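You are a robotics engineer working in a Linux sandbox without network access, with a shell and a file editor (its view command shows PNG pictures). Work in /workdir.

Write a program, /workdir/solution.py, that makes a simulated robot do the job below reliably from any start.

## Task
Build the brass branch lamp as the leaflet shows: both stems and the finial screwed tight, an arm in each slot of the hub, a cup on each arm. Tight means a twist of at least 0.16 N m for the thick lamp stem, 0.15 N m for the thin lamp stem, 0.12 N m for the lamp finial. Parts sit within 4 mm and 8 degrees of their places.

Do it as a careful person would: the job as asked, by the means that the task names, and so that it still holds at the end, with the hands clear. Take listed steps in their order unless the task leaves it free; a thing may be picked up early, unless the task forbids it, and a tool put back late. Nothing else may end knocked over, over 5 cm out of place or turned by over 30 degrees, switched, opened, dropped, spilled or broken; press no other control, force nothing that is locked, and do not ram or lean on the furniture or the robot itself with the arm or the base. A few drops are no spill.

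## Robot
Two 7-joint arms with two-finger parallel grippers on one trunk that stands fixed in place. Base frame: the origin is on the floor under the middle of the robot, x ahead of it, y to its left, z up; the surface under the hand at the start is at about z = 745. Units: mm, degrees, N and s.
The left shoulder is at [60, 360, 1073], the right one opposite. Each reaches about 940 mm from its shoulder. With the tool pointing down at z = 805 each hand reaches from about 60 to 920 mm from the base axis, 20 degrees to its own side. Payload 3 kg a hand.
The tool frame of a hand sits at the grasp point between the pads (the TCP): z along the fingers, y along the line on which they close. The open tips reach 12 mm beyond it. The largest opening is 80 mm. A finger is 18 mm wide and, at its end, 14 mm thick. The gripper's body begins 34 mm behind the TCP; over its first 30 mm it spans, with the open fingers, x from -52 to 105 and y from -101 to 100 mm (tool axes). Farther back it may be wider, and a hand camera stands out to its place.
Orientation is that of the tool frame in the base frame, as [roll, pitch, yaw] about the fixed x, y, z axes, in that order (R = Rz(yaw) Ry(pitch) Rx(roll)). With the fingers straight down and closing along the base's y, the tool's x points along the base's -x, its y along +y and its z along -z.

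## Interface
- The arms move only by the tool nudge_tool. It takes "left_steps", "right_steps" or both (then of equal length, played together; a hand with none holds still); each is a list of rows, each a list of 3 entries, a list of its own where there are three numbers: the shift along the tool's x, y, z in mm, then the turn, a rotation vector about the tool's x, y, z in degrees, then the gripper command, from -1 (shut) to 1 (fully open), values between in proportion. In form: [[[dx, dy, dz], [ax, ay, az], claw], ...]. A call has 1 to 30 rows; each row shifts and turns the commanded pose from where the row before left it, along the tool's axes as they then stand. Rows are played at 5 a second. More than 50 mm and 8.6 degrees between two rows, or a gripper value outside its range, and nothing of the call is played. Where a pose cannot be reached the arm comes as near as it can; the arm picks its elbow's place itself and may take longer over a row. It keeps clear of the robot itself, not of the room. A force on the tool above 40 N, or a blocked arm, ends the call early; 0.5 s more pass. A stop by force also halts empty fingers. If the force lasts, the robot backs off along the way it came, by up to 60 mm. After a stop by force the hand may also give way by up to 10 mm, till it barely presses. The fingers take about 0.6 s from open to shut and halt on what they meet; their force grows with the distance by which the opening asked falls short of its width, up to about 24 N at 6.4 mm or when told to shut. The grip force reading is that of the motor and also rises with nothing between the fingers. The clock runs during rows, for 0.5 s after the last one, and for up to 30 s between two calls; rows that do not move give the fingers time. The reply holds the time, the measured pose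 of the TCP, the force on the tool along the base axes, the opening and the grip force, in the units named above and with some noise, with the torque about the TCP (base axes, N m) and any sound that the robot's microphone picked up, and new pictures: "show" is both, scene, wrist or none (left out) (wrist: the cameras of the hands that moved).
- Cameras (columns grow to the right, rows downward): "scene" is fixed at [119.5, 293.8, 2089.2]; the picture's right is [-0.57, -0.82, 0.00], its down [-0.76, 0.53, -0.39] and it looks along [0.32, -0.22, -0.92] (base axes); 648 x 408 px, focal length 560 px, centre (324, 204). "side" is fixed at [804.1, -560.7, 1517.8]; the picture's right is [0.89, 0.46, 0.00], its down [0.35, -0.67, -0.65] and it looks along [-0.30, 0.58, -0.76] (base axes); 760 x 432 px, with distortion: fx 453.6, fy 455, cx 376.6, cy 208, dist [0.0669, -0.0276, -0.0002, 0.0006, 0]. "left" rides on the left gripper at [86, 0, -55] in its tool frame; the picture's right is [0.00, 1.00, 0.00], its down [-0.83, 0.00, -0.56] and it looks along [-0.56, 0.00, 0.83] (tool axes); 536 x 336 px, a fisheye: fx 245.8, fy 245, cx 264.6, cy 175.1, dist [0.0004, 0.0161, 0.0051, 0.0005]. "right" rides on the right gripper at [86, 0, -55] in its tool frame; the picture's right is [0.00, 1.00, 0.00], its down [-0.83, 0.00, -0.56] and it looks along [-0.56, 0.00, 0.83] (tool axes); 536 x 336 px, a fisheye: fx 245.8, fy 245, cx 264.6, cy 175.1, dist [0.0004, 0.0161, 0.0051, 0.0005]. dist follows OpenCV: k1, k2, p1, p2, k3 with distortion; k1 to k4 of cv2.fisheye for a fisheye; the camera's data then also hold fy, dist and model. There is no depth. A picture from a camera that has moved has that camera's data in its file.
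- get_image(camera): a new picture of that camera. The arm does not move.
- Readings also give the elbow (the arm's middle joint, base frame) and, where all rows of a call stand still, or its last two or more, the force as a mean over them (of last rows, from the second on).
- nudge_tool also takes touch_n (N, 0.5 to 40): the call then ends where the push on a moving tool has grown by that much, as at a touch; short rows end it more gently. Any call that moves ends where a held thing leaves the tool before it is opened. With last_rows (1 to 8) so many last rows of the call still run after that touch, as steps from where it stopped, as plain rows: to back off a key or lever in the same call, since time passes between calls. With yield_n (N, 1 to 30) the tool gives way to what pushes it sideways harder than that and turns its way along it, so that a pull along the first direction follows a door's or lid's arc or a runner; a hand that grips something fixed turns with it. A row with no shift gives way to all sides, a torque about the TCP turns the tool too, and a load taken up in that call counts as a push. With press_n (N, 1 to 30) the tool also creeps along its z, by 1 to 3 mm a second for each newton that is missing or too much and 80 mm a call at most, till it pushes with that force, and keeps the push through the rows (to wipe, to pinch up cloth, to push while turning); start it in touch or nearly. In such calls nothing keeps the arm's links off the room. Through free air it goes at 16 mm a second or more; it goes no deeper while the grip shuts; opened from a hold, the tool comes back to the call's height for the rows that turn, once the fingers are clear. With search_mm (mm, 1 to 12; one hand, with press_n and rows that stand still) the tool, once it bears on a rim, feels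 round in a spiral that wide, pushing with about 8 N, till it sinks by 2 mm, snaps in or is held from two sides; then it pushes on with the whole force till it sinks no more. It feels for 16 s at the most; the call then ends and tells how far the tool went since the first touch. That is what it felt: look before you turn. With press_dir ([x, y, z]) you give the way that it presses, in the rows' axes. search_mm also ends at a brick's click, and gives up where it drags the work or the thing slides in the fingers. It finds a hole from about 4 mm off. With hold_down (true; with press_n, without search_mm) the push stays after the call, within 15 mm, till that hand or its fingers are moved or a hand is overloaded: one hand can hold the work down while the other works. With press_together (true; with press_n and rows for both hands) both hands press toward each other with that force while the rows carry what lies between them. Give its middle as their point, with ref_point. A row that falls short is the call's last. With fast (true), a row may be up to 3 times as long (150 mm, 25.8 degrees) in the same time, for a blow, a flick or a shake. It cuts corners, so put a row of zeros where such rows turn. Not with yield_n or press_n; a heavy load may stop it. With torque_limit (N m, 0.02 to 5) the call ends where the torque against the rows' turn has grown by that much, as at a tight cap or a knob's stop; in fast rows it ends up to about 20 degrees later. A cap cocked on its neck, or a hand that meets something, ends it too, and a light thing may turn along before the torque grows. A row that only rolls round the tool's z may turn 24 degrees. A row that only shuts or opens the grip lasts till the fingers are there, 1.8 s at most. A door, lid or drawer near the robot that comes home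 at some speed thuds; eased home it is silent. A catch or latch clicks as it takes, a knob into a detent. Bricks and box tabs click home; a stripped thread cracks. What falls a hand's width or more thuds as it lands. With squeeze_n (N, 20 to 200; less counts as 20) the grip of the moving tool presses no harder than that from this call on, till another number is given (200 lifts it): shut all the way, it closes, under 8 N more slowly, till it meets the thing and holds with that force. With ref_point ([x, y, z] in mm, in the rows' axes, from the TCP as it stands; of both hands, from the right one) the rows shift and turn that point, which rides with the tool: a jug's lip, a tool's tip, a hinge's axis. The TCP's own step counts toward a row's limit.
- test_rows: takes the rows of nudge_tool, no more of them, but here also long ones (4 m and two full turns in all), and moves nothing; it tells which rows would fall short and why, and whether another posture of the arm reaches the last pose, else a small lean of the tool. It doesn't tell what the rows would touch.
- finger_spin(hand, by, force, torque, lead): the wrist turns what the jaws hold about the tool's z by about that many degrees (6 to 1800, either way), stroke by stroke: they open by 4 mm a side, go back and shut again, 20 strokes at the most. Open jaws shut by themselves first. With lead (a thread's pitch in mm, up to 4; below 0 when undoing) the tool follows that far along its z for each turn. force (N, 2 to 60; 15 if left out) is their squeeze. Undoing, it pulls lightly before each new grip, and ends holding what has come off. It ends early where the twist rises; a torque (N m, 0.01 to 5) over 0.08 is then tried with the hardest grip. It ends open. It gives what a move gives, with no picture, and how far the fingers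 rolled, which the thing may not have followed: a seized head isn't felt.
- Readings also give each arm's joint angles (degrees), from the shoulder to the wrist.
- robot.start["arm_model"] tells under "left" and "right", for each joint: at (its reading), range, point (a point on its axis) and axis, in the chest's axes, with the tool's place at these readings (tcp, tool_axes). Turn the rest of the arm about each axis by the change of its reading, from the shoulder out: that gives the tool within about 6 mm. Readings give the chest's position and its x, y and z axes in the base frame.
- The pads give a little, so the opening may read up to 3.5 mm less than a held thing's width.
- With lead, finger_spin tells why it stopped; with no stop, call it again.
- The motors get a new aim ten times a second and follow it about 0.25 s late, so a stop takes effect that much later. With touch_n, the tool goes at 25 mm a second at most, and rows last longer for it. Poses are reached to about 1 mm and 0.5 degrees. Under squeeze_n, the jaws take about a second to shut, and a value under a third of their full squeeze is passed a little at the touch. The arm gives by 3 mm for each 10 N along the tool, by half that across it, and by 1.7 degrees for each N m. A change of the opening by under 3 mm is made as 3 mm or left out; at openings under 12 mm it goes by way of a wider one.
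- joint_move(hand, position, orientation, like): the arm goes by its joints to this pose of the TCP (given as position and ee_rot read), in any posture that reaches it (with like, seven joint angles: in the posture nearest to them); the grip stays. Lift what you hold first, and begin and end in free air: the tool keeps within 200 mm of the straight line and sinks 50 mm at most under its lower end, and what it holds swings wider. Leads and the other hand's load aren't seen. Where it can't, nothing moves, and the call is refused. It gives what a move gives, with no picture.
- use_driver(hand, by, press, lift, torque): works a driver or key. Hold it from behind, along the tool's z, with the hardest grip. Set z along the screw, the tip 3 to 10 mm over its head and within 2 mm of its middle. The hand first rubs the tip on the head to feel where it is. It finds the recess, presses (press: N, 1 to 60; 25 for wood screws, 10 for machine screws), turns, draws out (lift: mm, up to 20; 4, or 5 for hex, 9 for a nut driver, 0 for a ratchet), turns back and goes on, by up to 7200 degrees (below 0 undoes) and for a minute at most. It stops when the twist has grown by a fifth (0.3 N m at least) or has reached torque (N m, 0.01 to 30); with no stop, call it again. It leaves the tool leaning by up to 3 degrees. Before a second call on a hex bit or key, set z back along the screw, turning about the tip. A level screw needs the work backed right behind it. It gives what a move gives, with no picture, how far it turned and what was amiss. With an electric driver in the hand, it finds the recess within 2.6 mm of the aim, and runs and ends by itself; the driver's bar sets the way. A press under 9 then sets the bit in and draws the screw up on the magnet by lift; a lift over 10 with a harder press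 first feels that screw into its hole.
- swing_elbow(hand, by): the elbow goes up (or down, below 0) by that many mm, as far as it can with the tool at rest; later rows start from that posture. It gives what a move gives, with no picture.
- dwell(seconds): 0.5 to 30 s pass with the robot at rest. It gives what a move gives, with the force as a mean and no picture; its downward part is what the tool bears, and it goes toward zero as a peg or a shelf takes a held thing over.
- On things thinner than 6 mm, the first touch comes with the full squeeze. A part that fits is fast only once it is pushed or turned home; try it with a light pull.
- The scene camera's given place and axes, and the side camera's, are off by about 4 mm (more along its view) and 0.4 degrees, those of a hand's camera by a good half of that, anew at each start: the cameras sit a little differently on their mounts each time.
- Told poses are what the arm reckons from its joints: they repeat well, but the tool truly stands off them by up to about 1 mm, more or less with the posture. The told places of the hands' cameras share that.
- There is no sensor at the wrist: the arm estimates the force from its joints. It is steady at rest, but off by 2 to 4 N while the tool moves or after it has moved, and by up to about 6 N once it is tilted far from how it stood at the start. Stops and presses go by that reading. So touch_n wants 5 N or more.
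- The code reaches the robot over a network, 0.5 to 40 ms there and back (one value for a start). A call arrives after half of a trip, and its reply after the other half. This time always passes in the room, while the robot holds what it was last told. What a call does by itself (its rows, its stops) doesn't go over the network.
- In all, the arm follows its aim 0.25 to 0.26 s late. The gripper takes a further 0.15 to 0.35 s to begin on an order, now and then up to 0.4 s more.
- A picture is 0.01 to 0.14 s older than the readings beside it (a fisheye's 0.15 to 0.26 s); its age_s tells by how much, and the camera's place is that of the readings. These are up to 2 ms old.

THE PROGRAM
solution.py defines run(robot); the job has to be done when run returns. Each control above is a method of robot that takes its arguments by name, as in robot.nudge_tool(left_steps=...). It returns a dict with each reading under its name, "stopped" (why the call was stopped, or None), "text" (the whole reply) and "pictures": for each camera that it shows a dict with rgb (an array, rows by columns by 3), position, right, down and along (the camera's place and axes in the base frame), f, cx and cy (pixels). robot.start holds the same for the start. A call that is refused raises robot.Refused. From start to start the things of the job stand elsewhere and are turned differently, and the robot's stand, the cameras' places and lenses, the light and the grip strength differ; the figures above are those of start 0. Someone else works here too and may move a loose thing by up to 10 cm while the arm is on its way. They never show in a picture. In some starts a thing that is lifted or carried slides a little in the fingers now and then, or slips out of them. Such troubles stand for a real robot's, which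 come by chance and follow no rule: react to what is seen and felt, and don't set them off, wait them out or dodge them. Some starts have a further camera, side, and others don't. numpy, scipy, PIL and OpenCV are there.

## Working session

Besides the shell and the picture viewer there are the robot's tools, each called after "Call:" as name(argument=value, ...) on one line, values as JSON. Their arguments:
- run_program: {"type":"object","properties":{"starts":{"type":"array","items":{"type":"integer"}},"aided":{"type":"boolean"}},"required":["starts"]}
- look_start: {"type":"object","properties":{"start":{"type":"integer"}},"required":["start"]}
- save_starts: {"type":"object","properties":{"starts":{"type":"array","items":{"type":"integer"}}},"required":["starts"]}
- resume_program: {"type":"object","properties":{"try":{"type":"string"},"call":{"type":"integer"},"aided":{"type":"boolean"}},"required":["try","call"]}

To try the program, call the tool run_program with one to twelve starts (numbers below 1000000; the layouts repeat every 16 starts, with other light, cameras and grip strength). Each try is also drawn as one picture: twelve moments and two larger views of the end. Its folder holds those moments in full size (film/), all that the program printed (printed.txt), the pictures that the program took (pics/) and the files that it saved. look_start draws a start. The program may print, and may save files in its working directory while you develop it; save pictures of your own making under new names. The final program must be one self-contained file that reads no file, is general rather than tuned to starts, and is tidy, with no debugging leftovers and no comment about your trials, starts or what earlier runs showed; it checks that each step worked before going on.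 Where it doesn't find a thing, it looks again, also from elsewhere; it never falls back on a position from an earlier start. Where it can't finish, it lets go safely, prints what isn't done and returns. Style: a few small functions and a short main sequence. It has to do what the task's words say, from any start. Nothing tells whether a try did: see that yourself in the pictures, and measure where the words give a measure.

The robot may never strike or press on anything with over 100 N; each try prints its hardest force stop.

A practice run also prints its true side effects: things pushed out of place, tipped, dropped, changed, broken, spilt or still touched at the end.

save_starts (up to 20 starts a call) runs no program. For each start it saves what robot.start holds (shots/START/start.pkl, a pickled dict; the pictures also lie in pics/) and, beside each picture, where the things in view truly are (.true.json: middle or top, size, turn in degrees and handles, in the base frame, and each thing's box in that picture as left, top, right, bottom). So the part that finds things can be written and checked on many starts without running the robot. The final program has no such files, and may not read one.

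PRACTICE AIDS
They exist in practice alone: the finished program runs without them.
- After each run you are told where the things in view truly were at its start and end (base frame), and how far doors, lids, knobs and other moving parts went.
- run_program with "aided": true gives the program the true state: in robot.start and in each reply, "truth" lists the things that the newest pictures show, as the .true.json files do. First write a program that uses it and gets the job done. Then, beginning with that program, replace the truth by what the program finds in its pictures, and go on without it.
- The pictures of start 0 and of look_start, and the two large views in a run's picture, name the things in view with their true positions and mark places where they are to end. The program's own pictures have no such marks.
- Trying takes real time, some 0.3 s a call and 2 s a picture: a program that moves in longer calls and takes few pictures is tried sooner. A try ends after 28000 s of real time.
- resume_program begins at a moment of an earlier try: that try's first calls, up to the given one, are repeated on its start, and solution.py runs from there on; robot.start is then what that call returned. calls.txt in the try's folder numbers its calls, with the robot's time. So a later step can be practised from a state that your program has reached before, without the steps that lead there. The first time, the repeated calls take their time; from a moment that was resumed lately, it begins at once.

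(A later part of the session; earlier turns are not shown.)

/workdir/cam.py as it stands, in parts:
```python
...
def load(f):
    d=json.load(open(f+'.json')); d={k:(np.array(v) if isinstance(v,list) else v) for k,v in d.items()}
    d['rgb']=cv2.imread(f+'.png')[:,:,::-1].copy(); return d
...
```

Call:
run_program(starts=[104,105,106,107,108,109,110,111,112,113,114,115])

```text
start 104: the program ran to its end; ended at 1356 s after 638 calls; force stops 0; side effects: none; picture: runs/037_start104/film.png
truly, at the start (base frame, mm): slotted lamp hub middle [705.0, -218.0, 764.0], turned -171.0 degrees; lamp arm middle [465.0, 149.0, 756.0], turned 46.0 degrees; lamp arm middle [739.0, 365.0, 758.0], turned -91.0 degrees; lamp arm middle [517.0, 7.0, 758.0], turned 171.0 degrees; lamp arm middle [487.0, 117.0, 757.0], turned 44.0 degrees; lamp arm middle [721.0, 227.0, 776.0], turned -90.0 degrees; wick cup middle [554.0, -148.0, 766.0], turned -20.0 degrees; wick cup middle [504.0, -332.0, 766.0], turned 49.0 degrees; wick cup middle [462.0, -162.0, 766.0], turned -106.0 degrees; wick cup middle [471.0, -231.0, 766.0], turned -87.0 degrees; wick cup middle [631.0, -321.0, 766.0], turned -90.0 degrees; top dish middle [539.0, 379.0, 765.0], turned -36.0 degrees; thick lamp stem middle [521.0, -101.0, 798.0], turned -90.0 degrees; thin lamp stem middle [673.0, -346.0, 765.0], turned 0.0 degrees; lamp finial middle [580.0, -225.0, 765.0], turned 82.0 degrees; lamp foot middle [641.0, 29.0, 773.0], turned -90.0 degrees
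truly, at the end (base frame, mm): slotted lamp hub middle [640.0, 30.0, 856.0], turned -19.0 degrees; lamp arm middle [624.0, 84.0, 870.0], turned 107.0 degrees; lamp arm middle [686.0, -4.0, 870.0], turned -37.0 degrees; lamp arm middle [687.0, 62.0, 870.0], turned 35.0 degrees; lamp arm middle [622.0, -24.0, 870.0], turned -109.0 degrees; lamp arm middle [584.0, 31.0, 870.0], turned 179.0 degrees; wick cup middle [615.0, 117.0, 895.0], turned -126.0 degrees; wick cup middle [713.0, -25.0, 895.0], turned 51.0 degrees; wick cup middle [715.0, 81.0, 895.0], turned -164.0 degrees; wick cup middle [611.0, -56.0, 895.0], turned -55.0 degrees; wick cup middle [550.0, 32.0, 895.0], turned 89.0 degrees; top dish middle [641.0, 30.0, 941.0], turned -133.0 degrees; thick lamp stem middle [641.0, 30.0, 830.0], turned -10.0 degrees; thin lamp stem middle [641.0, 30.0, 914.0], turned -112.0 degrees; lamp finial middle [641.0, 30.0, 977.0], turned 35.0 degrees; teacloth middle [645.0, 533.0, 768.0], its own corners [[612.0, 518.0, 745.0], [681.0, 462.0, 746.0], [725.0, 602.0, 746.0], [555.0, 585.0, 746.0]], 29% lying open
Setback: the cup was not gripped
The lamp is built.

start 105: the program ran to its end; ended at 1360 s after 645 calls; force stops 0; side effects: none; picture: runs/037_start105/film.png
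truly, at the start (base frame, mm): slotted lamp hub middle [741.0, -142.0, 764.0], turned -31.0 degrees; lamp arm middle [532.0, 168.0, 758.0], turned 127.0 degrees; lamp arm middle [606.0, 177.0, 776.0], turned -90.0 degrees; lamp arm middle [661.0, 177.0, 776.0], turned -90.0 degrees; lamp arm middle [716.0, 177.0, 776.0], turned -90.0 degrees; lamp arm middle [771.0, 177.0, 776.0], turned -90.0 degrees; wick cup middle [549.0, -309.0, 766.0], turned 79.0 degrees; wick cup middle [762.0, -351.0, 766.0], turned -88.0 degrees; wick cup middle [721.0, -291.0, 766.0], turned -90.0 degrees; wick cup middle [622.0, -287.0, 766.0], turned -107.0 degrees; wick cup middle [618.0, -142.0, 766.0], turned 170.0 degrees; top dish middle [627.0, 337.0, 765.0], turned -179.0 degrees; thick lamp stem middle [571.0, -151.0, 798.0], turned -90.0 degrees; thin lamp stem middle [603.0, -391.0, 765.0], turned 171.0 degrees; lamp finial middle [757.0, -300.0, 765.0], turned -148.0 degrees; green parts board middle [671.0, -21.0, 759.0], turned -90.0 degrees
truly, at the end (base frame, mm): slotted lamp hub middle [648.0, -22.0, 856.0], turned -162.0 degrees; lamp arm middle [694.0, 11.0, 870.0], turned 36.0 degrees; lamp arm middle [693.0, -56.0, 870.0], turned -36.0 degrees; lamp arm middle [631.0, 32.0, 870.0], turned 108.0 degrees; lamp arm middle [591.0, -21.0, 870.0], turned 180.0 degrees; lamp arm middle [630.0, -76.0, 870.0], turned -108.0 degrees; wick cup middle [721.0, -76.0, 895.0], turned 162.0 degrees; wick cup middle [721.0, 31.0, 895.0], turned 90.0 degrees; wick cup middle [621.0, 65.0, 895.0], turned 55.0 degrees; wick cup middle [557.0, -21.0, 895.0], turned -128.0 degrees; wick cup middle [620.0, -109.0, 895.0], turned 161.0 degrees; top dish middle [648.0, -22.0, 941.0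], turned 81.0 degrees; thick lamp stem middle [648.0, -22.0, 830.0], turned -88.0 degrees; thin lamp stem middle [648.0, -22.0, 914.0], turned 40.0 degrees; lamp finial middle [648.0, -22.0, 977.0], turned -128.0 degrees; teacloth middle [695.0, 483.0, 768.0], its own corners [[662.0, 468.0, 745.0], [731.0, 412.0, 746.0], [775.0, 552.0, 746.0], [605.0, 535.0, 746.0]], 29% lying open
Setback: the thin stem was not gripped
The lamp is built.

start 106: the program ran to its end; ended at 1512 s after 757 calls; force stops 0; side effects: none; picture: runs/037_start106/film.png
truly, at the start (base frame, mm): slotted lamp hub middle [603.0, -135.0, 764.0], turned -81.0 degrees; lamp arm middle [451.0, 227.0, 776.0], turned -90.0 degrees; lamp arm middle [524.0, 290.0, 758.0], turned -46.0 degrees; lamp arm middle [460.0, 110.0, 758.0], turned 170.0 degrees; lamp arm middle [616.0, 227.0, 776.0], turned -90.0 degrees; lamp arm middle [702.0, 301.0, 758.0], turned -96.0 degrees; wick cup middle [415.0, -299.0, 766.0], turned 100.0 degrees; wick cup middle [541.0, -241.0, 766.0], turned -90.0 degrees; wick cup middle [670.0, -284.0, 766.0], turned -155.0 degrees; wick cup middle [501.0, -321.0, 766.0], turned -90.0 degrees; wick cup middle [518.0, -99.0, 766.0], turned 179.0 degrees; top dish middle [506.0, 379.0, 765.0], turned 86.0 degrees; thick lamp stem middle [453.0, -202.0, 770.0], turned -70.0 degrees; thin lamp stem middle [605.0, -274.0, 765.0], turned 6.0 degrees; lamp finial middle [638.0, -222.0, 765.0], turned 176.0 degrees; lamp foot middle [591.0, 29.0, 773.0], turned -90.0 degrees
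truly, at the end (base frame, mm): slotted lamp hub middle [591.0, 29.0, 856.0], turned 125.0 degrees; lamp arm middle [637.0, -5.0, 870.0], turned -37.0 degrees; lamp arm middle [573.0, -25.0, 870.0], turned -109.0 degrees; lamp arm middle [638.0, 61.0, 870.0], turned 35.0 degrees; lamp arm middle [574.0, 83.0, 870.0], turned 107.0 degrees; lamp arm middle [535.0, 29.0, 870.0], turned 179.0 degrees; wick cup middle [564.0, 115.0, 895.0], turned 12.0 degrees; wick cup middle [666.0, 81.0, 895.0], turned -127.0 degrees; wick cup middle [501.0, 30.0, 895.0], turned -162.0 degrees; wick cup middle [563.0, -58.0, 895.0], turned -130.0 degrees; wick cup middle [664.0, -26.0, 895.0], turned -56.0 degrees; top dish middle [591.0, 29.0, 941.0], turned 147.0 degrees; thick lamp stem middle [591.0, 29.0, 830.0], turned -92.0 degrees; thin lamp stem middle [591.0, 29.0, 914.0], turned -86.0 degrees; lamp finial middle [591.0, 29.0, 977.0], turned -109.0 degrees; teacloth middle [595.0, 533.0, 768.0], its own corners [[562.0, 518.0, 745.0], [631.0, 462.0, 746.0], [675.0, 602.0, 746.0], [505.0, 585.0, 746.0]], 28% lying open
Setback: the arm has slipped out
Setback: the arm does not go in
The lamp is built.

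start 107: the program ran to its end; ended at 1575 s after 815 calls; force stops 0; side effects: none; picture: runs/037_start107/film.png
truly, at the start (base frame, mm): slotted lamp hub middle [718.0, -152.0, 764.0], turned -67.0 degrees; lamp arm middle [513.0, 274.0, 756.0], turned 84.0 degrees; lamp arm middle [540.0, 214.0, 767.0], turned -133.0 degrees; lamp arm middle [518.0, 143.0, 756.0], turned -4.0 degrees; lamp arm middle [716.0, 227.0, 776.0], turned -90.0 degrees; lamp arm middle [771.0, 227.0, 776.0], turned -90.0 degrees; wick cup middle [523.0, -169.0, 766.0], turned 80.0 degrees; wick cup middle [654.0, -304.0, 766.0], turned -161.0 degrees; wick cup middle [762.0, -234.0, 766.0], turned -127.0 degrees; wick cup middle [567.0, -323.0, 766.0], turned 65.0 degrees; wick cup middle [752.0, -315.0, 766.0], turned 125.0 degrees; top dish middle [596.0, 366.0, 765.0], turned -111.0 degrees; thick lamp stem middle [571.0, -101.0, 798.0], turned -90.0 degrees; thin lamp stem middle [631.0, -161.0, 800.0], turned -90.0 degrees; lamp finial middle [612.0, -92.0, 765.0], turned 39.0 degrees; lamp foot middle [691.0, 29.0, 773.0], turned -90.0 degrees
truly, at the end (base frame, mm): slotted lamp hub middle [648.0, 29.0, 856.0], turned 119.0 degrees; lamp arm middle [690.0, -9.0, 870.0], turned -43.0 degrees; lamp arm middle [624.0, -22.0, 870.0], turned -115.0 degrees; lamp arm middle [697.0, 57.0, 870.0], turned 29.0 degrees; lamp arm middle [592.0, 36.0, 870.0], turned 173.0 degrees; lamp arm middle [637.0, 85.0, 870.0], turned 101.0 degrees; wick cup middle [630.0, 118.0, 895.0], turned 83.0 degrees; wick cup middle [727.0, 74.0, 895.0], turned 46.0 degrees; wick cup middle [715.0, -32.0, 895.0], turned 10.0 degrees; wick cup middle [610.0, -53.0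, 895.0], turned 46.0 degrees; wick cup middle [558.0, 40.0, 895.0], turned 82.0 degrees; top dish middle [647.0, 29.0, 941.0], turned 145.0 degrees; thick lamp stem middle [648.0, 29.0, 830.0], turned -8.0 degrees; thin lamp stem middle [648.0, 29.0, 914.0], turned -105.0 degrees; lamp finial middle [648.0, 29.0, 977.0], turned -132.0 degrees; teacloth middle [695.0, 533.0, 768.0], its own corners [[662.0, 518.0, 745.0], [731.0, 462.0, 746.0], [775.0, 602.0, 746.0], [605.0, 584.0, 746.0]], 29% lying open
Setback: the arm has slipped out
Setback: the arm has slipped out
Setback: the arm has slipped out
Setback: the arm does not go in
The lamp is built.

start 108: the program ran to its end; ended at 1428 s after 704 calls; force stops 0; side effects: none; picture: runs/037_start108/film.png
truly, at the start (base frame, mm): slotted lamp hub middle [592.0, -41.0, 764.0], turned 166.0 degrees; lamp arm middle [459.0, 142.0, 758.0], turned -123.0 degrees; lamp arm middle [424.0, 320.0, 757.0], turned -25.0 degrees; lamp arm middle [561.0, 327.0, 776.0], turned -90.0 degrees; lamp arm middle [616.0, 327.0, 776.0], turned -90.0 degrees; lamp arm middle [690.0, 358.0, 767.0], turned -125.0 degrees; wick cup middle [540.0, -160.0, 766.0], turned 67.0 degrees; wick cup middle [417.0, -212.0, 766.0], turned -157.0 degrees; wick cup middle [667.0, -230.0, 766.0], turned 128.0 degrees; wick cup middle [499.0, -233.0, 766.0], turned 134.0 degrees; wick cup middle [630.0, -153.0, 766.0], turned -54.0 degrees; top dish middle [524.0, 452.0, 765.0], turned -154.0 degrees; thick lamp stem middle [475.0, 0.0, 770.0], turned 66.0 degrees; thin lamp stem middle [674.0, -64.0, 765.0], turned 12.0 degrees; lamp finial middle [444.0, -73.0, 765.0], turned 37.0 degrees; lamp foot middle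 [591.0, 129.0, 773.0], turned -90.0 degrees
truly, at the end (base frame, mm): slotted lamp hub middle [590.0, 128.0, 856.0], turned -18.0 degrees; lamp arm middle [636.0, 94.0, 870.0], turned -36.0 degrees; lamp arm middle [572.0, 74.0, 870.0], turned -108.0 degrees; lamp arm middle [573.0, 182.0, 870.0], turned 108.0 degrees; lamp arm middle [636.0, 161.0, 870.0], turned 36.0 degrees; lamp arm middle [533.0, 128.0, 870.0], turned 180.0 degrees; wick cup middle [499.0, 128.0, 895.0], turned 70.0 degrees; wick cup middle [563.0, 214.0, 895.0], turned 129.0 degrees; wick cup middle [562.0, 41.0, 895.0], turned -160.0 degrees; wick cup middle [664.0, 181.0, 895.0], turned 126.0 degrees; wick cup middle [663.0, 74.0, 895.0], turned 124.0 degrees; top dish middle [589.0, 127.0, 941.0], turned -92.0 degrees; thick lamp stem middle [590.0, 127.0, 830.0], turned -91.0 degrees; thin lamp stem middle [590.0, 127.0, 914.0], turned -77.0 degrees; lamp finial middle [590.0, 127.0, 977.0], turned 61.0 degrees; teacloth middle [595.0, 633.0, 768.0], its own corners [[562.0, 618.0, 745.0], [631.0, 562.0, 746.0], [675.0, 702.0, 746.0], [505.0, 685.0, 746.0]], 29% lying open
Setback: the arm does not go in
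The lamp is built.

start 109: the program ran to its end; ended at 561 s after 336 calls; force stops 0; side effects: samai stem thick on the floor; picture: runs/037_start109/film.png
truly, at the start (base frame, mm): slotted lamp hub middle [625.0, -1.0, 764.0], turned -25.0 degrees; lamp arm middle [565.0, 324.0, 758.0], turned 67.0 degrees; lamp arm middle [476.0, 140.0, 758.0], turned -51.0 degrees; lamp arm middle [536.0, 207.0, 758.0], turned 162.0 degrees; lamp arm middle [489.0, 466.0, 758.0], turned -56.0 degrees; lamp arm middle [693.0, 386.0, 758.0], turned -65.0 degrees; wick cup middle [465.0, -127.0, 766.0], turned -1.0 degrees; wick cup middle [591.0, -141.0, 766.0], turned -90.0 degrees; wick cup middle [703.0, -96.0, 766.0], turned -131.0 degrees; wick cup middle [546.0, -195.0, 766.0], turned -109.0 degrees; wick cup middle [692.0, -226.0, 766.0], turned -98.0 degrees; top dish middle [557.0, 472.0, 765.0], turned 73.0 degrees; thick lamp stem middle [497.0, 7.0, 770.0], turned 160.0 degrees; thin lamp stem middle [546.0, -56.0, 765.0], turned 61.0 degrees; lamp finial middle [634.0, -213.0, 765.0], turned -167.0 degrees; lamp foot middle [641.0, 129.0, 773.0], turned -90.0 degrees
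truly, at the end (base frame, mm): slotted lamp hub middle [625.0, -1.0, 764.0], turned -25.0 degrees; lamp arm middle [565.0, 324.0, 758.0], turned 67.0 degrees; lamp arm middle [473.0, 139.0, 758.0], turned -65.0 degrees; lamp arm middle [536.0, 207.0, 758.0], turned 162.0 degrees; lamp arm middle [489.0, 466.0, 758.0], turned -56.0 degrees; lamp arm middle [693.0, 386.0, 758.0], turned -65.0 degrees; wick cup middle [465.0, -127.0, 766.0], turned -1.0 degrees; wick cup middle [591.0, -141.0, 766.0], turned -90.0 degrees; wick cup middle [703.0, -96.0, 766.0], turned -131.0 degrees; wick cup middle [546.0, -195.0, 766.0], turned -109.0 degrees; wick cup middle [692.0, -226.0, 766.0], turned -98.0 degrees; top dish middle [557.0, 472.0, 765.0], turned 73.0 degrees; thick lamp stem middle [233.0, 215.0, 17.0], turned 102.0 degrees; thin lamp stem middle [548.0, -57.0, 765.0], turned -26.0 degrees; lamp finial middle [634.0, -215.0, 765.0], turned -90.0 degrees; teacloth middle [645.0, 633.0, 768.0], its own corners [[612.0, 618.0, 745.0], [681.0, 562.0, 746.0], [725.0, 702.0, 746.0], [555.0, 684.0, 746.0]], 29% lying open
Setback: the thick stem has slipped out
Setback: no thick stem can be taken
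Setback: no thick stem can be taken
Setback: no thick stem can be taken
Setback: no thick stem can be taken
Not done: thick stem, hub, thin stem, dish, finial, arm, arm, arm, arm, arm, cup, cup, cup, cup, cup, the last check of threads and seats

start 110: the program ran to its end; ended at 1378 s after 638 calls; force stops 0; side effects: none; picture: runs/037_start110/film.png
truly, at the start (base frame, mm): slotted lamp hub middle [663.0, -46.0, 764.0], turned -65.0 degrees; lamp arm middle [420.0, 213.0, 767.0], turned 97.0 degrees; lamp arm middle [417.0, 132.0, 757.0], turned -57.0 degrees; lamp arm middle [518.0, 279.0, 758.0], turned 9.0 degrees; lamp arm middle [616.0, 277.0, 776.0], turned -90.0 degrees; lamp arm middle [671.0, 277.0, 776.0], turned -90.0 degrees; wick cup middle [440.0, -201.0, 766.0], turned -179.0 degrees; wick cup middle [574.0, -178.0, 766.0], turned 53.0 degrees; wick cup middle [659.0, -179.0, 766.0], turned 45.0 degrees; wick cup middle [475.0, -290.0, 766.0], turned 127.0 degrees; wick cup middle [581.0, -271.0, 766.0], turned -90.0 degrees; top dish middle [527.0, 398.0, 765.0], turned -27.0 degrees; thick lamp stem middle [516.0, -38.0, 770.0], turned -121.0 degrees; thin lamp stem middle [593.0, -110.0, 765.0], turned 38.0 degrees; lamp finial middle [664.0, -270.0, 765.0], turned 172.0 degrees; lamp foot middle [591.0, 79.0, 773.0], turned -90.0 degrees
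truly, at the end (base frame, mm): slotted lamp hub middle [591.0, 79.0, 856.0], turned -90.0 degrees; lamp arm middle [637.0, 112.0, 870.0], turned 36.0 degrees; lamp arm middle [637.0, 45.0, 870.0], turned -36.0 degrees; lamp arm middle [574.0, 25.0, 870.0], turned -108.0 degrees; lamp arm middle [574.0, 133.0, 870.0], turned 108.0 degrees; lamp arm middle [534.0, 79.0, 870.0], turned 180.0 degrees; wick cup middle [563.0, 165.0, 895.0], turned 163.0 degrees; wick cup middle [665.0, 132.0, 895.0], turned 126.0 degrees; wick cup middle [665.0, 25.0, 895.0], turned -163.0 degrees; wick cup middle [500.0, 78.0, 895.0], turned -54.0 degrees; wick cup middle [564.0, -8.0, 895.0], turned -163.0 degrees; top dish middle [591.0, 79.0, 941.0], turned 43.0 degrees; thick lamp stem middle [591.0, 79.0, 830.0], turned -86.0 degrees; thin lamp stem middle [591.0, 79.0, 914.0], turned -67.0 degrees; lamp finial middle [591.0, 79.0, 977.0], turned -129.0 degrees; teacloth middle [595.0, 583.0, 768.0], its own corners [[562.0, 568.0, 745.0], [631.0, 512.0, 746.0], [675.0, 652.0, 746.0], [505.0, 635.0, 746.0]], 29% lying open
The lamp is built.

start 111: the program ran to its end; ended at 1394 s after 667 calls; force stops 0; side effects: none; picture: runs/037_start111/film.png
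truly, at the start (base frame, mm): slotted lamp hub middle [585.0, -103.0, 764.0], turned 3.0 degrees; lamp arm middle [479.0, 161.0, 758.0], turned 134.0 degrees; lamp arm middle [556.0, 227.0, 776.0], turned -90.0 degrees; lamp arm middle [611.0, 227.0, 776.0], turned -90.0 degrees; lamp arm middle [688.0, 289.0, 758.0], turned 107.0 degrees; lamp arm middle [468.0, 116.0, 756.0], turned -27.0 degrees; wick cup middle [470.0, -339.0, 766.0], turned 165.0 degrees; wick cup middle [696.0, -239.0, 766.0], turned -109.0 degrees; wick cup middle [710.0, -164.0, 766.0], turned -8.0 degrees; wick cup middle [597.0, -183.0, 766.0], turned -97.0 degrees; wick cup middle [687.0, -323.0, 766.0], turned 55.0 degrees; top dish middle [591.0, 359.0, 765.0], turned -90.0 degrees; thick lamp stem middle [518.0, -178.0, 770.0], turned 127.0 degrees; thin lamp stem middle [628.0, -245.0, 765.0], turned 130.0 degrees; lamp finial middle [472.0, -276.0, 765.0], turned 104.0 degrees; lamp foot middle [641.0, 29.0, 773.0], turned -90.0 degrees
truly, at the end (base frame, mm): slotted lamp hub middle [641.0, 29.0, 856.0], turned 126.0 degrees; lamp arm middle [623.0, -25.0, 870.0], turned -108.0 degrees; lamp arm middle [686.0, -4.0, 870.0], turned -36.0 degrees; lamp arm middle [623.0, 83.0, 870.0], turned 108.0 degrees; lamp arm middle [584.0, 29.0, 870.0], turned 180.0 degrees; lamp arm middle [687.0, 62.0, 870.0], turned 36.0 degrees; wick cup middle [613.0, -57.0, 895.0], turned -163.0 degrees; wick cup middle [550.0, 29.0, 895.0], turned -163.0 degrees; wick cup middle [714.0, -24.0, 895.0], turned 124.0 degrees; wick cup middle [613.0, 115.0, 895.0], turned -128.0 degrees; wick cup middle [714.0, 82.0, 895.0], turned 155.0 degrees; top dish middle [641.0, 29.0, 941.0], turned 154.0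 degrees; thick lamp stem middle [641.0, 29.0, 830.0], turned 162.0 degrees; thin lamp stem middle [641.0, 29.0, 914.0], turned 88.0 degrees; lamp finial middle [641.0, 29.0, 977.0], turned 53.0 degrees; teacloth middle [645.0, 533.0, 768.0], its own corners [[612.0, 518.0, 745.0], [681.0, 462.0, 746.0], [725.0, 602.0, 746.0], [555.0, 584.0, 746.0]], 29% lying open
Setback: the thick stem is not where it was
Setback: the arm was not gripped
The lamp is built.

start 112: the program ran to its end; ended at 1354 s after 646 calls; force stops 0; side effects: none; picture: runs/037_start112/film.png
truly, at the start (base frame, mm): slotted lamp hub middle [741.0, -61.0, 764.0], turned -90.0 degrees; lamp arm middle [541.0, 164.0, 758.0], turned 100.0 degrees; lamp arm middle [606.0, 277.0, 776.0], turned -90.0 degrees; lamp arm middle [661.0, 277.0, 776.0], turned -90.0 degrees; lamp arm middle [716.0, 277.0, 776.0], turned -90.0 degrees; lamp arm middle [771.0, 277.0, 776.0], turned -90.0 degrees; wick cup middle [539.0, -208.0, 766.0], turned 165.0 degrees; wick cup middle [651.0, -226.0, 766.0], turned 109.0 degrees; wick cup middle [737.0, -251.0, 766.0], turned -107.0 degrees; wick cup middle [551.0, -275.0, 766.0], turned -159.0 degrees; wick cup middle [737.0, -127.0, 766.0], turned 16.0 degrees; top dish middle [597.0, 439.0, 765.0], turned -173.0 degrees; thick lamp stem middle [624.0, -163.0, 770.0], turned 11.0 degrees; thin lamp stem middle [571.0, -40.0, 765.0], turned -154.0 degrees; lamp finial middle [559.0, -95.0, 765.0], turned 66.0 degrees; lamp foot middle [691.0, 79.0, 773.0], turned -90.0 degrees
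truly, at the end (base frame, mm): slotted lamp hub middle [649.0, 79.0, 856.0], turned -174.0 degrees; lamp arm middle [687.0, 37.0, 870.0], turned -48.0 degrees; lamp arm middle [644.0, 135.0, 870.0], turned 96.0 degrees; lamp arm middle [701.0, 102.0, 870.0], turned 24.0 degrees; lamp arm middle [620.0, 30.0, 870.0], turned -120.0 degrees; lamp arm middle [593.0, 91.0, 870.0], turned 168.0 degrees; wick cup middle [640.0, 170.0, 895.0], turned 152.0 degrees; wick cup middle [560.0, 99.0, 895.0], turned 70.0 degrees; wick cup middle [709.0, 11.0, 895.0], turned -27.0 degrees; wick cup middle [733.0, 115.0, 895.0], turned 3.0 degrees; wick cup middle [603.0, 0.0, 895.0], turned 79.0 degrees; top dish middle [649.0, 79.0, 941.0], turned 92.0 degrees; thick lamp stem middle [649.0, 79.0, 830.0], turned 57.0 degrees; thin lamp stem middle [649.0, 79.0, 914.0], turned -57.0 degrees; lamp finial middle [649.0, 79.0, 977.0], turned -125.0 degrees; teacloth middle [695.0, 583.0, 768.0], its own corners [[662.0, 568.0, 745.0], [731.0, 512.0, 746.0], [775.0, 652.0, 746.0], [605.0, 635.0, 746.0]], 29% lying open
The lamp is built.

start 113: the program ran to its end; ended at 1691 s after 868 calls; force stops 0; side effects: samai cup on the floor; picture: runs/037_start113/film.png
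truly, at the start (base frame, mm): slotted lamp hub middle [765.0, -100.0, 764.0], turned -170.0 degrees; lamp arm middle [545.0, 289.0, 767.0], turned 162.0 degrees; lamp arm middle [548.0, 217.0, 758.0], turned -156.0 degrees; lamp arm middle [520.0, 75.0, 756.0], turned 17.0 degrees; lamp arm middle [716.0, 277.0, 776.0], turned -90.0 degrees; lamp arm middle [790.0, 281.0, 758.0], turned -119.0 degrees; wick cup middle [516.0, -134.0, 766.0], turned -103.0 degrees; wick cup middle [744.0, -269.0, 766.0], turned 166.0 degrees; wick cup middle [536.0, -44.0, 766.0], turned 116.0 degrees; wick cup middle [529.0, -271.0, 766.0], turned -35.0 degrees; wick cup middle [621.0, -284.0, 766.0], turned -29.0 degrees; top dish middle [562.0, 411.0, 765.0], turned 157.0 degrees; thick lamp stem middle [612.0, -179.0, 770.0], turned 131.0 degrees; thin lamp stem middle [675.0, -120.0, 765.0], turned -57.0 degrees; lamp finial middle [603.0, -79.0, 765.0], turned 67.0 degrees; lamp foot middle [691.0, 79.0, 773.0], turned -90.0 degrees
truly, at the end (base frame, mm): slotted lamp hub middle [646.0, 79.0, 856.0], turned -174.0 degrees; lamp arm middle [618.0, 30.0, 870.0], turned -120.0 degrees; lamp arm middle [684.0, 37.0, 870.0], turned -48.0 degrees; lamp arm middle [698.0, 102.0, 870.0], turned 24.0 degrees; lamp arm middle [640.0, 135.0, 870.0], turned 96.0 degrees; lamp arm middle [591.0, 91.0, 870.0], turned 168.0 degrees; wick cup middle [-263.0, -561.0, 16.0], turned 134.0 degrees; wick cup middle [557.0, 99.0, 895.0], turned 6.0 degrees; wick cup middle [637.0, 169.0, 895.0], turned 4.0 degrees; wick cup middle [729.0, 116.0, 895.0], turned -68.0 degrees; wick cup middle [707.0, 11.0, 895.0], turned -30.0 degrees; top dish middle [646.0, 79.0, 941.0], turned 79.0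 degrees; thick lamp stem middle [646.0, 79.0, 830.0], turned 59.0 degrees; thin lamp stem middle [646.0, 79.0, 914.0], turned -95.0 degrees; lamp finial middle [646.0, 79.0, 977.0], turned -108.0 degrees; teacloth middle [695.0, 583.0, 768.0], its own corners [[662.0, 568.0, 745.0], [731.0, 512.0, 746.0], [775.0, 652.0, 746.0], [605.0, 634.0, 746.0]], 29% lying open
Setback: the cup has slipped out
Setback: the cup is not where it was
Setback: the cup was not gripped
Setback: the cup was not gripped
Setback: the cup was not gripped
Setback: no cup can be taken
Not done: cup, the last check of threads and seats

start 114: the program ran to its end; ended at 1398 s after 653 calls; force stops 0; side effects: none; picture: runs/037_start114/film.png
truly, at the start (base frame, mm): slotted lamp hub middle [524.0, -46.0, 764.0], turned -16.0 degrees; lamp arm middle [524.0, 382.0, 755.0], turned -123.0 degrees; lamp arm middle [543.0, 177.0, 758.0], turned -135.0 degrees; lamp arm middle [661.0, 327.0, 776.0], turned -90.0 degrees; lamp arm middle [716.0, 327.0, 776.0], turned -90.0 degrees; lamp arm middle [586.0, 261.0, 758.0], turned -147.0 degrees; wick cup middle [514.0, -148.0, 766.0], turned -5.0 degrees; wick cup middle [739.0, -238.0, 766.0], turned 48.0 degrees; wick cup middle [761.0, -1.0, 766.0], turned 45.0 degrees; wick cup middle [746.0, -144.0, 766.0], turned 47.0 degrees; wick cup middle [666.0, -225.0, 766.0], turned -86.0 degrees; top dish middle [599.0, 495.0, 765.0], turned -148.0 degrees; thick lamp stem middle [533.0, -212.0, 770.0], turned 53.0 degrees; thin lamp stem middle [663.0, -46.0, 765.0], turned 154.0 degrees; lamp finial middle [622.0, -6.0, 765.0], turned -130.0 degrees; lamp foot middle [691.0, 129.0, 773.0], turned -90.0 degrees
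truly, at the end (base frame, mm): slotted lamp hub middle [649.0, 130.0, 856.0], turned -35.0 degrees; lamp arm middle [594.0, 147.0, 870.0], turned 163.0 degrees; lamp arm middle [683.0, 85.0, 870.0], turned -53.0 degrees; lamp arm middle [702.0, 149.0, 870.0], turned 19.0 degrees; lamp arm middle [616.0, 83.0, 870.0], turned -125.0 degrees; lamp arm middle [648.0, 187.0, 870.0], turned 91.0 degrees; wick cup middle [734.0, 160.0, 895.0], turned -107.0 degrees; wick cup middle [704.0, 57.0, 895.0], turned 109.0 degrees; wick cup middle [647.0, 221.0, 895.0], turned 37.0 degrees; wick cup middle [597.0, 55.0, 895.0], turned 108.0 degrees; wick cup middle [562.0, 157.0, 895.0], turned -108.0 degrees; top dish middle [648.0, 130.0, 941.0], turned 113.0 degrees; thick lamp stem middle [649.0, 130.0, 830.0], turned -90.0 degrees; thin lamp stem middle [649.0, 130.0, 914.0], turned -84.0 degrees; lamp finial middle [649.0, 130.0, 977.0], turned -134.0 degrees; teacloth middle [695.0, 633.0, 768.0], its own corners [[662.0, 618.0, 745.0], [731.0, 562.0, 746.0], [775.0, 702.0, 746.0], [605.0, 684.0, 746.0]], 29% lying open
The lamp is built.

start 115: the program did not end by itself; ended at 1318 s after 617 calls; force stops 0; side effects: samai cup is still touched; picture: runs/037_start115/film.png
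truly, at the start (base frame, mm): slotted lamp hub middle [641.0, -61.0, 764.0], turned -90.0 degrees; lamp arm middle [463.0, 205.0, 758.0], turned 155.0 degrees; lamp arm middle [418.0, 435.0, 755.0], turned -92.0 degrees; lamp arm middle [561.0, 277.0, 776.0], turned -90.0 degrees; lamp arm middle [616.0, 277.0, 776.0], turned -90.0 degrees; lamp arm middle [674.0, 412.0, 758.0], turned -87.0 degrees; wick cup middle [429.0, -170.0, 766.0], turned -45.0 degrees; wick cup middle [528.0, -194.0, 766.0], turned -13.0 degrees; wick cup middle [662.0, -170.0, 766.0], turned -21.0 degrees; wick cup middle [414.0, -257.0, 766.0], turned -44.0 degrees; wick cup middle [629.0, -263.0, 766.0], turned 26.0 degrees; top dish middle [480.0, 420.0, 765.0], turned -7.0 degrees; thick lamp stem middle [595.0, -127.0, 770.0], turned -64.0 degrees; thin lamp stem middle [453.0, -47.0, 765.0], turned 157.0 degrees; lamp finial middle [669.0, -110.0, 765.0], turned 6.0 degrees; lamp leaflet middle [853.0, 135.0, 878.0], turned -90.0 degrees
truly, at the end (base frame, mm): slotted lamp hub middle [591.0, 79.0, 856.0], turned 125.0 degrees; lamp arm middle [637.0, 112.0, 870.0], turned 35.0 degrees; lamp arm middle [573.0, 25.0, 870.0], turned -109.0 degrees; lamp arm middle [574.0, 133.0, 870.0], turned 107.0 degrees; lamp arm middle [534.0, 80.0, 870.0], turned 180.0 degrees; lamp arm middle [637.0, 46.0, 870.0], turned -36.0 degrees; wick cup middle [564.0, 166.0, 895.0], turned -54.0 degrees; wick cup middle [500.0, 79.0, 895.0], turned 19.0 degrees; wick cup middle [507.0, 12.0, 956.0], turned 41.0 degrees; wick cup middle [665.0, 132.0, 895.0], turned 160.0 degrees; wick cup middle [665.0, 25.0, 895.0], turned 120.0 degrees; top dish middle [591.0, 79.0, 941.0], turned 15.0 degrees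; thick lamp stem middle [591.0, 79.0, 830.0], turned -91.0 degrees; thin lamp stem middle [591.0, 79.0, 914.0], turned -63.0 degrees; lamp finial middle [591.0, 79.0, 977.0], turned -16.0 degrees; lamp foot middle [591.0, 79.0, 773.0], turned -90.0 degrees
Setback: the finial has slipped out
```

```bash
cd /workdir
tail -5 runs/037_start115/calls.txt; cat runs/037_start115/printed.txt; ls -la --time-style=full-iso runs/037_start115 runs/037_start114 runs/037_start104| grep -v "^total" | cut -c20-; ls -la --time-style=full-iso runs/037_start115/pics | sed -n '4p;$p'; sed -n 28,62p runs/037_start109/calls.txt | tr '\n' ';'; ls runs/037_start109/pics | tr '\n' ' ' | sed 's/[0-9]*_[a-z]*.json//g' | cut -c1-900
```

```text
613 1314.2 s nudge_tool
614 1314.5 s get_image
615 1315.8 s joint_move
616 1317.4 s joint_move
617 1317.7 s get_image
Setback: the finial has slipped out

 agent    4096 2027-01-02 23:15:41.167703026 +0000 .
 agent    4096 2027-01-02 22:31:01.403605083 +0000 ..
 agent   14551 1970-01-01 00:00:00.000000000 +0000 calls.txt
 agent    4096 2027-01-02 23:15:41.107703024 +0000 film
 agent 1536129 1970-01-01 00:00:00.000000000 +0000 film.png
 agent   20480 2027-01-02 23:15:02.184585745 +0000 pics
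 agent      52 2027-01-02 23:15:08.507701833 +0000 printed.txt
 agent   84971 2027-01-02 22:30:21.565806073 +0000 solution.py


 agent    4096 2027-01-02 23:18:33.435709323 +0000 .
 agent    4096 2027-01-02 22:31:01.403605083 +0000 ..
 agent   14911 1970-01-01 00:00:00.000000000 +0000 calls.txt
 agent    4096 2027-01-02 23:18:33.375709320 +0000 film
 agent 1641184 1970-01-01 00:00:00.000000000 +0000 film.png
 agent   20480 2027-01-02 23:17:53.767269278 +0000 pics
 agent      19 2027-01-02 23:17:59.599708086 +0000 printed.txt
 agent   84971 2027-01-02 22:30:40.222164801 +0000 solution.py


 agent    4096 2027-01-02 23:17:04.195706061 +0000 .
 agent    4096 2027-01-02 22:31:01.403605083 +0000 ..
 agent   14033 1970-01-01 00:00:00.000000000 +0000 calls.txt
 agent    4096 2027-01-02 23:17:04.147706059 +0000 film
 agent 1587251 1970-01-01 00:00:00.000000000 +0000 film.png
 agent   20480 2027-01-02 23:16:13.164178605 +0000 pics
 agent      36 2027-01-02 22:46:35.359639219 +0000 printed.txt
 agent   84971 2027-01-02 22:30:21.815979558 +0000 solution.py
-rw-r--r-- 1 agent agent    268 1970-01-01 00:00:00.000000000 +0000 000_left.json
-rw-r--r-- 1 agent agent 276095 1970-01-01 00:00:00.000000000 +0000 661_right.png
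28 41.1 s get_image;29 53.4 s joint_move;30 53.7 s get_image;31 55.2 s nudge_tool;32 57.5 s nudge_tool;33 58.8 s nudge_tool;34 60.0 s nudge_tool;35 60.3 s get_image;36 64.1 s joint_move;37 65.0 s nudge_tool;38 65.9 s nudge_tool;39 66.9 s nudge_tool;40 69.2 s joint_move;41 72.3 s joint_move;42 72.6 s get_image;43 74.0 s joint_move;44 74.4 s get_image;45 76.0 s joint_move;46 76.3 s get_image;47 77.7 s joint_move;48 78.0 s get_image;49 80.1 s joint_move;50 83.8 s joint_move;51 84.1 s get_image;52 85.6 s joint_move;53 85.9 s get_image;54 88.4 s joint_move;55 88.7 s get_image;56 90.8 s joint_move;57 91.2 s get_image;58 99.7 s joint_move;59 101.6 s joint_move;60 101.9 s get_image;61 103.8 s joint_move;62 105.9 s joint_move; 000_left.png  000_right.png  000_scene.png  000_side.png  005_left.png  008_left.png  010_left.png  012_left.png  015_left.png  018_left.png  021_right.png  024_right.png  026_right.png  029_right.png  031_right.png  034_right.png  037_right.png  043_right.png  052_left.png  054_left.png  057_left.png  059_left.png  063_right.png  066_right.png  068_right.png  071_right.png  075_left.png  079_right.png  083_left.png  085_left.png  087_left.png  089_left.png  093_right.png  095_right.png  098_right.png  100_right.png  104_left.png  107_right.png  111_left.png  114_left.png  116_left.png  118_left.png  122_right.png  124_right.png  126_right.png  128_right.png  132_left.png  135_right.png  141_left.png  143_left.png  146_left.png  148_left.png  151_right.png  153_right.png  156_right.png  158_right.png  162_left.png  165_right.png  169_left.png  171_left.png  173_left.png  175_left.png  1
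```

View /workdir/runs/037_start109/film.png

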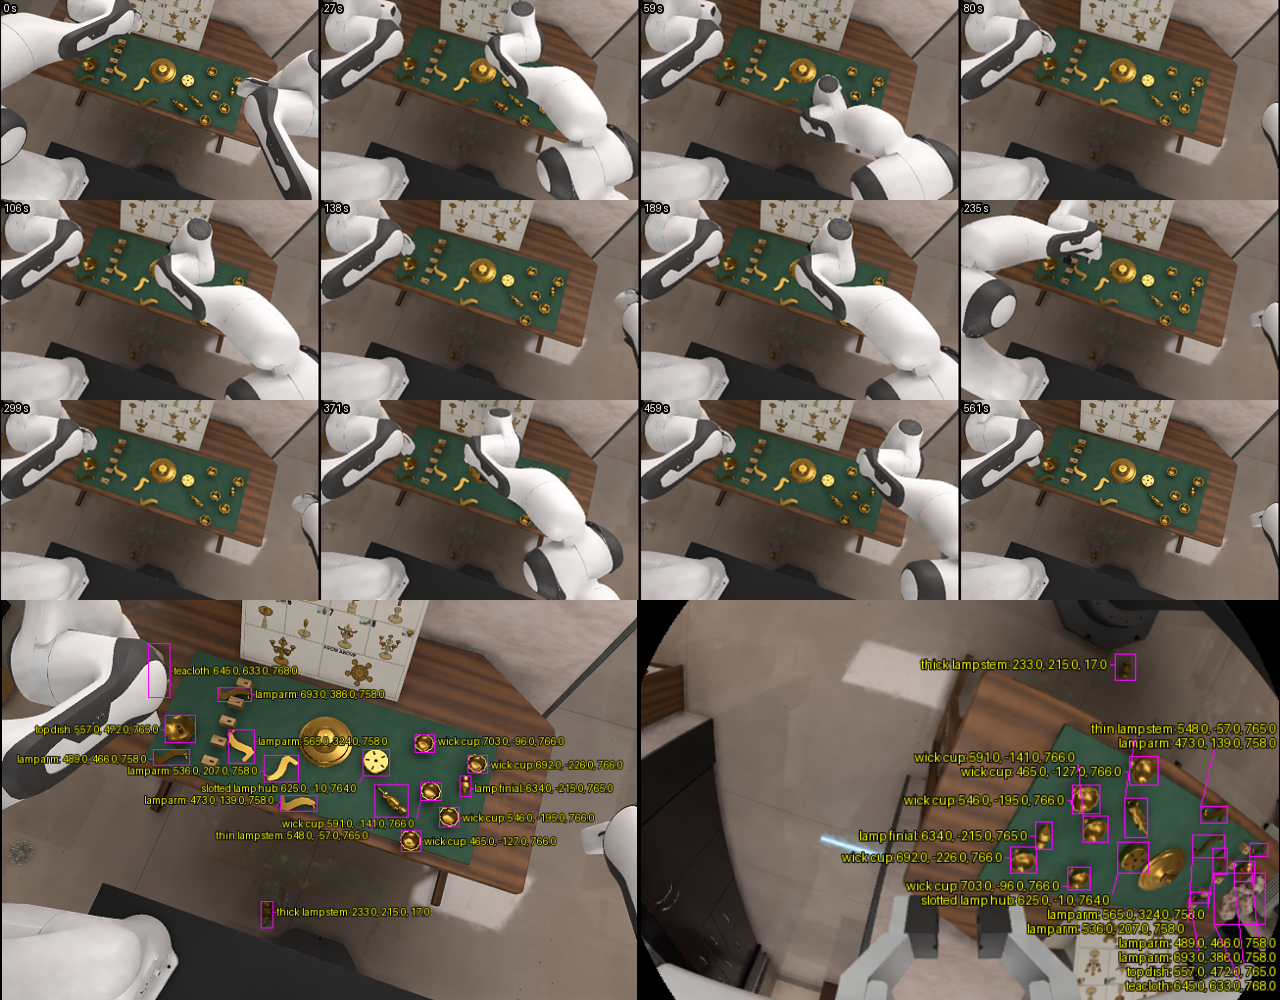

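```bash
cd /workdir; cat mont.py; python3 - <<'EOF'
import json,glob,numpy as np
for f in sorted(glob.glob('runs/037_start113/pics/*.json')):
    n=int(f.split('/')[-1][:3])
    if n>590:
        j=json.load(open(f)); p=np.array(j['position']); 
        if p[2]<975: print(f.split('/')[-1][:-5],p.round().astype(int),end='; ')
EOF
```

```text
import sys,glob,numpy as np,cv2
def mont(files,out,cols=3,scale=1.0,crop=None):
    ims=[]
    for f in files:
        im=cv2.imread(f) if isinstance(f,str) else f
        if crop: im=im[crop[1]:crop[3],crop[0]:crop[2]]
        im=cv2.resize(im,None,fx=scale,fy=scale,interpolation=cv2.INTER_CUBIC if scale>1 else cv2.INTER_AREA)
        if isinstance(f,str): cv2.putText(im,f.split('/')[-1][:-4],(3,14),0,0.5,(0,255,255),1)
        ims.append(im)
    h=max(i.shape[0] for i in ims); w=max(i.shape[1] for i in ims)
    ims=[np.pad(i,((0,h-i.shape[0]),(0,w-i.shape[1]),(0,0))) for i in ims]
    while len(ims)%cols: ims.append(ims[0]*0)
    cv2.imwrite(out,np.vstack([np.hstack(ims[i:i+cols]) for i in range(0,len(ims),cols)]))
if __name__=='__main__':
    mont(sys.argv[4:],sys.argv[1],int(sys.argv[2]),float(sys.argv[3]))
591_left [ 578 -201  894]; 596_left [ 577 -201  868]; 601_right [ 600 -106  942]; 603_right [ 600 -106  942]; 605_right [ 600 -106  942]; 609_right [ 600 -106  942]; 610_left [804 154 966]; 613_left [804 154 960]; 614_right [ 600 -106  942]; 618_right [ 812 -322  893]; 624_right [ 814 -317  868]; 629_left [685 321 936]; 631_left [685 322 936]; 635_left [685 321 936]; 639_left [685 321 936]; 640_right [477 121 971]; 645_right [ 703 -301  893]; 650_right [ 704 -302  868]; 654_left [638 258 943]; 656_left [638 258 943]; 660_left [639 258 943]; 661_right [790  -3 967]; 664_left [638 258 943]; 665_right [791  -2 961]; 671_left [ 502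 -197  902]; 
```

```bash
cd /workdir; python3 - <<'EOF'
import json,glob,numpy as np
fs=[]
for f in sorted(glob.glob('runs/037_start113/pics/*.json'),key=lambda f:int(f.split('/')[-1].split('_')[0])):
    n=int(f.split('/')[-1].split('_')[0])
    if n>664:
        j=json.load(open(f)); p=np.array(j['position']); 
        print(f.split('/')[-1][:-5],p.round().astype(int),end='; ')
EOF
echo; awk '$1>618 && $1<800' runs/037_start113/calls.txt | sed 's/ s nudge_tool/n/; s/ s joint_move/J/; s/ s get_image/P/' | tr '\n' ' '; ls runs/037_start113/film
```

```text
665_right [791  -2 961]; 671_left [ 502 -197  902]; 676_left [ 530  189 1101]; 679_left [ 616  189 1010]; 681_left [631 388 985]; 683_left [561 388 985]; 686_right [ 530  -30 1099]; 689_right [ 616  -29 1009]; 691_right [ 632 -229  983]; 693_right [ 562 -230  984]; 696_left [ 564  221 1008]; 699_right [ 562  -62 1007]; 702_left [ 564  222 1008]; 705_right [ 563  -63 1007]; 707_right [ 519  -60 1038]; 718_left [ 530  190 1100]; 721_left [ 615  189 1010]; 723_left [632 388 985]; 725_left [561 388 984]; 728_right [ 530  -31 1100]; 731_right [ 616  -30 1010]; 733_right [ 631 -230  985]; 735_right [ 561 -229  984]; 738_left [ 564  221 1008]; 741_right [ 563  -64 1008]; 744_left [ 546  259 1043]; 746_left [631 259 985]; 748_left [631 459 985]; 750_left [561 459 985]; 753_right [ 530   40 1100]; 756_right [ 599   39 1035]; 759_right [ 631 -160  984]; 761_right [ 561 -160  984]; 764_left [ 563  221 1008]; 767_right [ 563  -62 1008]; 771_left [ 564  223 1008]; 774_right [ 563  -62 1007]; 776_right [ 514  -53 1038]; 778_right [ 489  -31 1037]; 788_left [ 530  189 1101]; 791_left [ 616  188 1010]; 793_left [632 389 985]; 795_left [561 389 984]; 798_right [ 530  -30 1100]; 801_right [ 615  -30 1009]; 803_right [ 631 -229  984];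 805_right [ 561 -229  983]; 808_left [ 563  221 1008]; 811_right [ 563  -64 1007]; 814_left [ 545  259 1042]; 816_left [632 258 985]; 818_left [632 457 984]; 820_left [561 459 985]; 823_right [ 530   40 1099]; 827_right [ 600   40 1035]; 830_right [ 631 -159  984]; 832_right [ 560 -159  984]; 835_left [ 564  221 1008]; 838_right [ 563  -62 1008]; 841_left [ 531  119 1101]; 844_left [632 119 985]; 847_left [631 317 984]; 849_left [561 319 984]; 852_right [ 560 -101  984]; 854_right [631 -99 984]; 856_right [ 630 -300  984]; 858_right [ 561 -299  984]; 861_left [ 563  223 1008]; 864_right [ 562  -61 1007]; 867_left [ 564  221 1008]; 870_right [ 563  -62 1007]; 872_right [ 515  -57 1037]; 874_right [ 490  -34 1036]; 876_right [ 490  -49 1036]; 887_left [ 530  188 1101]; 890_left [ 615  189 1010]; 892_left [630 390 985]; 894_left [561 389 985]; 897_right [ 529  -30 1100]; 900_right [ 616  -29 1010]; 902_right [ 631 -230  984]; 904_right [ 561 -229  984]; 907_left [ 563  221 1008]; 910_right [ 563  -62 1007]; 913_left [ 562  221 1008]; 916_right [ 563  -63 1008]; 
619 1329.4P 620 1330.8n 621 1334.5J 622 1336.0J 623 1338.5J 624 1338.8P 625 1340.1n 626 1341.1n 627 1343.5J 628 1344.6J 629 1344.9P 630 1346.4J 631 1347.2J 632 1347.6P 633 1349.8J 634 1350.2P 635 1351.7J 636 1352.0P 637 1355.1J 638 1359.8J 639 1360.1P 640 1361.7J 641 1362.5J 642 1362.9P 643 1364.5J 644 1364.9P 645 1366.2J 646 1366.6P 647 1369.8J 648 1371.6J 649 1372.0P 650 1374.0J 651 1375.9J 652 1376.2P 653 1379.0J 654 1381.3J 655 1381.7P 656 1383.7J 657 1386.3J 658 1386.7P 659 1389.0J 660 1389.4P 661 1391.3n 662 1393.6n 663 1395.0n 664 1396.1n 665 1397.2n 666 1398.2n 667 1399.1n 668 1401.7J 669 1404.0J 670 1404.3P 671 1405.8J 672 1406.7J 673 1407.0P 674 1409.3J 675 1409.6P 676 1411.7J 677 1412.1P 678 1414.4J 679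 1417.4J 680 1417.7P 681 1419.9J 682 1420.9J 683 1421.2P 684 1422.9J 685 1423.2P 686 1424.6J 687 1424.9P 688 1428.2J 689 1430.1J 690 1430.5P 691 1432.5J 692 1435.2J 693 1435.5P 694 1439.0J 695 1441.9J 696 1442.2P 697 1443.7J 698 1444.0P 699 1446.3J 700 1446.7P 701 1448.0J 702 1448.4P 703 1450.7J 704 1454.1J 705 1454.4P 706 1455.8J 707 1457.1J 708 1457.5P 709 1459.8J 710 1461.4J 711 1461.8P 712 1463.1J 713 1463.4P 714 1466.7J 715 1468.5J 716 1468.8P 717 1470.9J 718 1472.8J 719 1473.1P 720 1476.6J 721 1479.0J 722 1479.3P 723 1481.9J 724 1484.6J 725 1484.9P 726 1487.5J 727 1487.8P 728 1489.9J 729 1490.3P 730 1492.0n 731 1494.4n 732 1495.7n 733 1496.7n 734 1497.8n 735 1498.7n 736 1499.7n 737 1501.9J 738 1504.1J 739 1504.5P 740 1506.1J 741 1507.0J 742 1507.3P 743 1509.0J 744 1509.3P 745 1510.7J 746 1511.0P 747 1513.3J 748 1515.7J 749 1516.1P 750 1517.6J 751 1518.5J 752 1518.8P 753 1521.1J 754 1521.4P 755 1522.8J 756 1523.1P 757 1527.1J 758 1529.0J 759 1529.3P 760 1532.0J 761 1534.6J 762 1535.0P 763 1537.9J 764 1540.7J 765 1541.1P 766 1542.6J 767 1542.9P 768 1545.2J 769 1545.5P 770 1547.6J 771 1548.0P 772 1550.3J 773 1552.9J 774 1553.3P 775 1554.6J 776 1556.6J 777 1556.9P 778 1559.2J 779 1560.9J 780 1561.2P 781 1562.7J 782 1563.1P 783 1566.4J 784 1568.3J 785 1568.6P 786 1570.7J 787 1572.7J 788 1573.1P 789 1576.0J 790 1578.5J 791 1578.8P 792 1580.3J 793 1581.5J 794 1581.9P 795 1584.0J 796 1585.0J 797 1585.4P 798 1587.5J 799 1587.8P 00_0s.png
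01_39s.png
02_67s.png
03_104s.png
04_217s.png
05_298s.png
06_459s.png
07_744s.png
08_920s.png
09_1264s.png
10_1477s.png
11_1691s.png
```

```bash
cd /workdir; P=runs/037_start113/pics; python3 mont.py v/a.png 3 0.85 $P/671_left.png $P/686_right.png $P/707_right.png $P/728_right.png $P/776_right.png $P/778_right.png $P/797*.png $P/798_right.png $P/872_right.png $P/874_right.png $P/876_right.png $P/897_right.png 2>&1 | tail -1 || true; python3 mont.py v/a.png 3 0.85 $P/671_left.png $P/686_right.png $P/707_right.png $P/728_right.png $P/776_right.png $P/778_right.png $P/798_right.png $P/872_right.png $P/876_right.png; python3 - <<'EOF'
import json,numpy as np
np.set_printoptions(precision=2,suppress=True)
for n in '671_left 707_right 776_right 778_right 872_right 874_right 876_right'.split():
    j=json.load(open(f'runs/037_start113/pics/{n}.json')); 
    from scipy.spatial.transform import Rotation as R
    C=np.eye(4); C[:3,:3]=np.transpose([j['right'],j['down'],j['along']]); C[:3,3]=j['position']
    M=np.eye(4); M[:3,:3]=np.transpose([[0, 1, 0], [-0.829, 0, -0.559], [-0.559, 0, 0.829]]); M[:3,3]=[86,0,-55]
    T=C@np.linalg.inv(M); print(n,'tcp',T[:3,3],'z',T[:3,2],'y',T[:3,1],'-> 60 on',T[:3,3]+60*T[:3,2])
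EOF
```

```text
671_left tcp [ 525.13 -279.05  845.95] z [-0.    0.01 -1.  ] y [ 0.96  0.27 -0.  ] -> 60 on [ 524.86 -278.22  785.95]
707_right tcp [591.7  -13.95 983.28] z [-0.    0.01 -1.  ] y [-0.53  0.85  0.01] -> 60 on [591.42 -13.13 923.28]
776_right tcp [591.11 -14.14 984.11] z [ 0.02  0.   -1.  ] y [-0.45  0.89 -0.01] -> 60 on [592.2  -13.95 924.11]
778_right tcp [570.66  -1.61 983.48] z [ 0.02  0.   -1.  ] y [-0.34  0.94 -0.  ] -> 60 on [571.73  -1.53 923.48]
872_right tcp [590.03 -13.22 983.6 ] z [ 0.01  0.02 -1.  ] y [-0.5   0.87  0.01] -> 60 on [590.83 -11.98 923.61]
874_right tcp [571.81  -5.11 983.1 ] z [ 0.02  0.02 -1.  ] y [-0.33  0.94  0.01] -> 60 on [572.74  -3.99 923.11]
876_right tcp [556.53   7.09 983.21] z [ 0.02  0.01 -1.  ] y [-0.64  0.77 -0.  ] -> 60 on [557.6    7.98 923.21]
```

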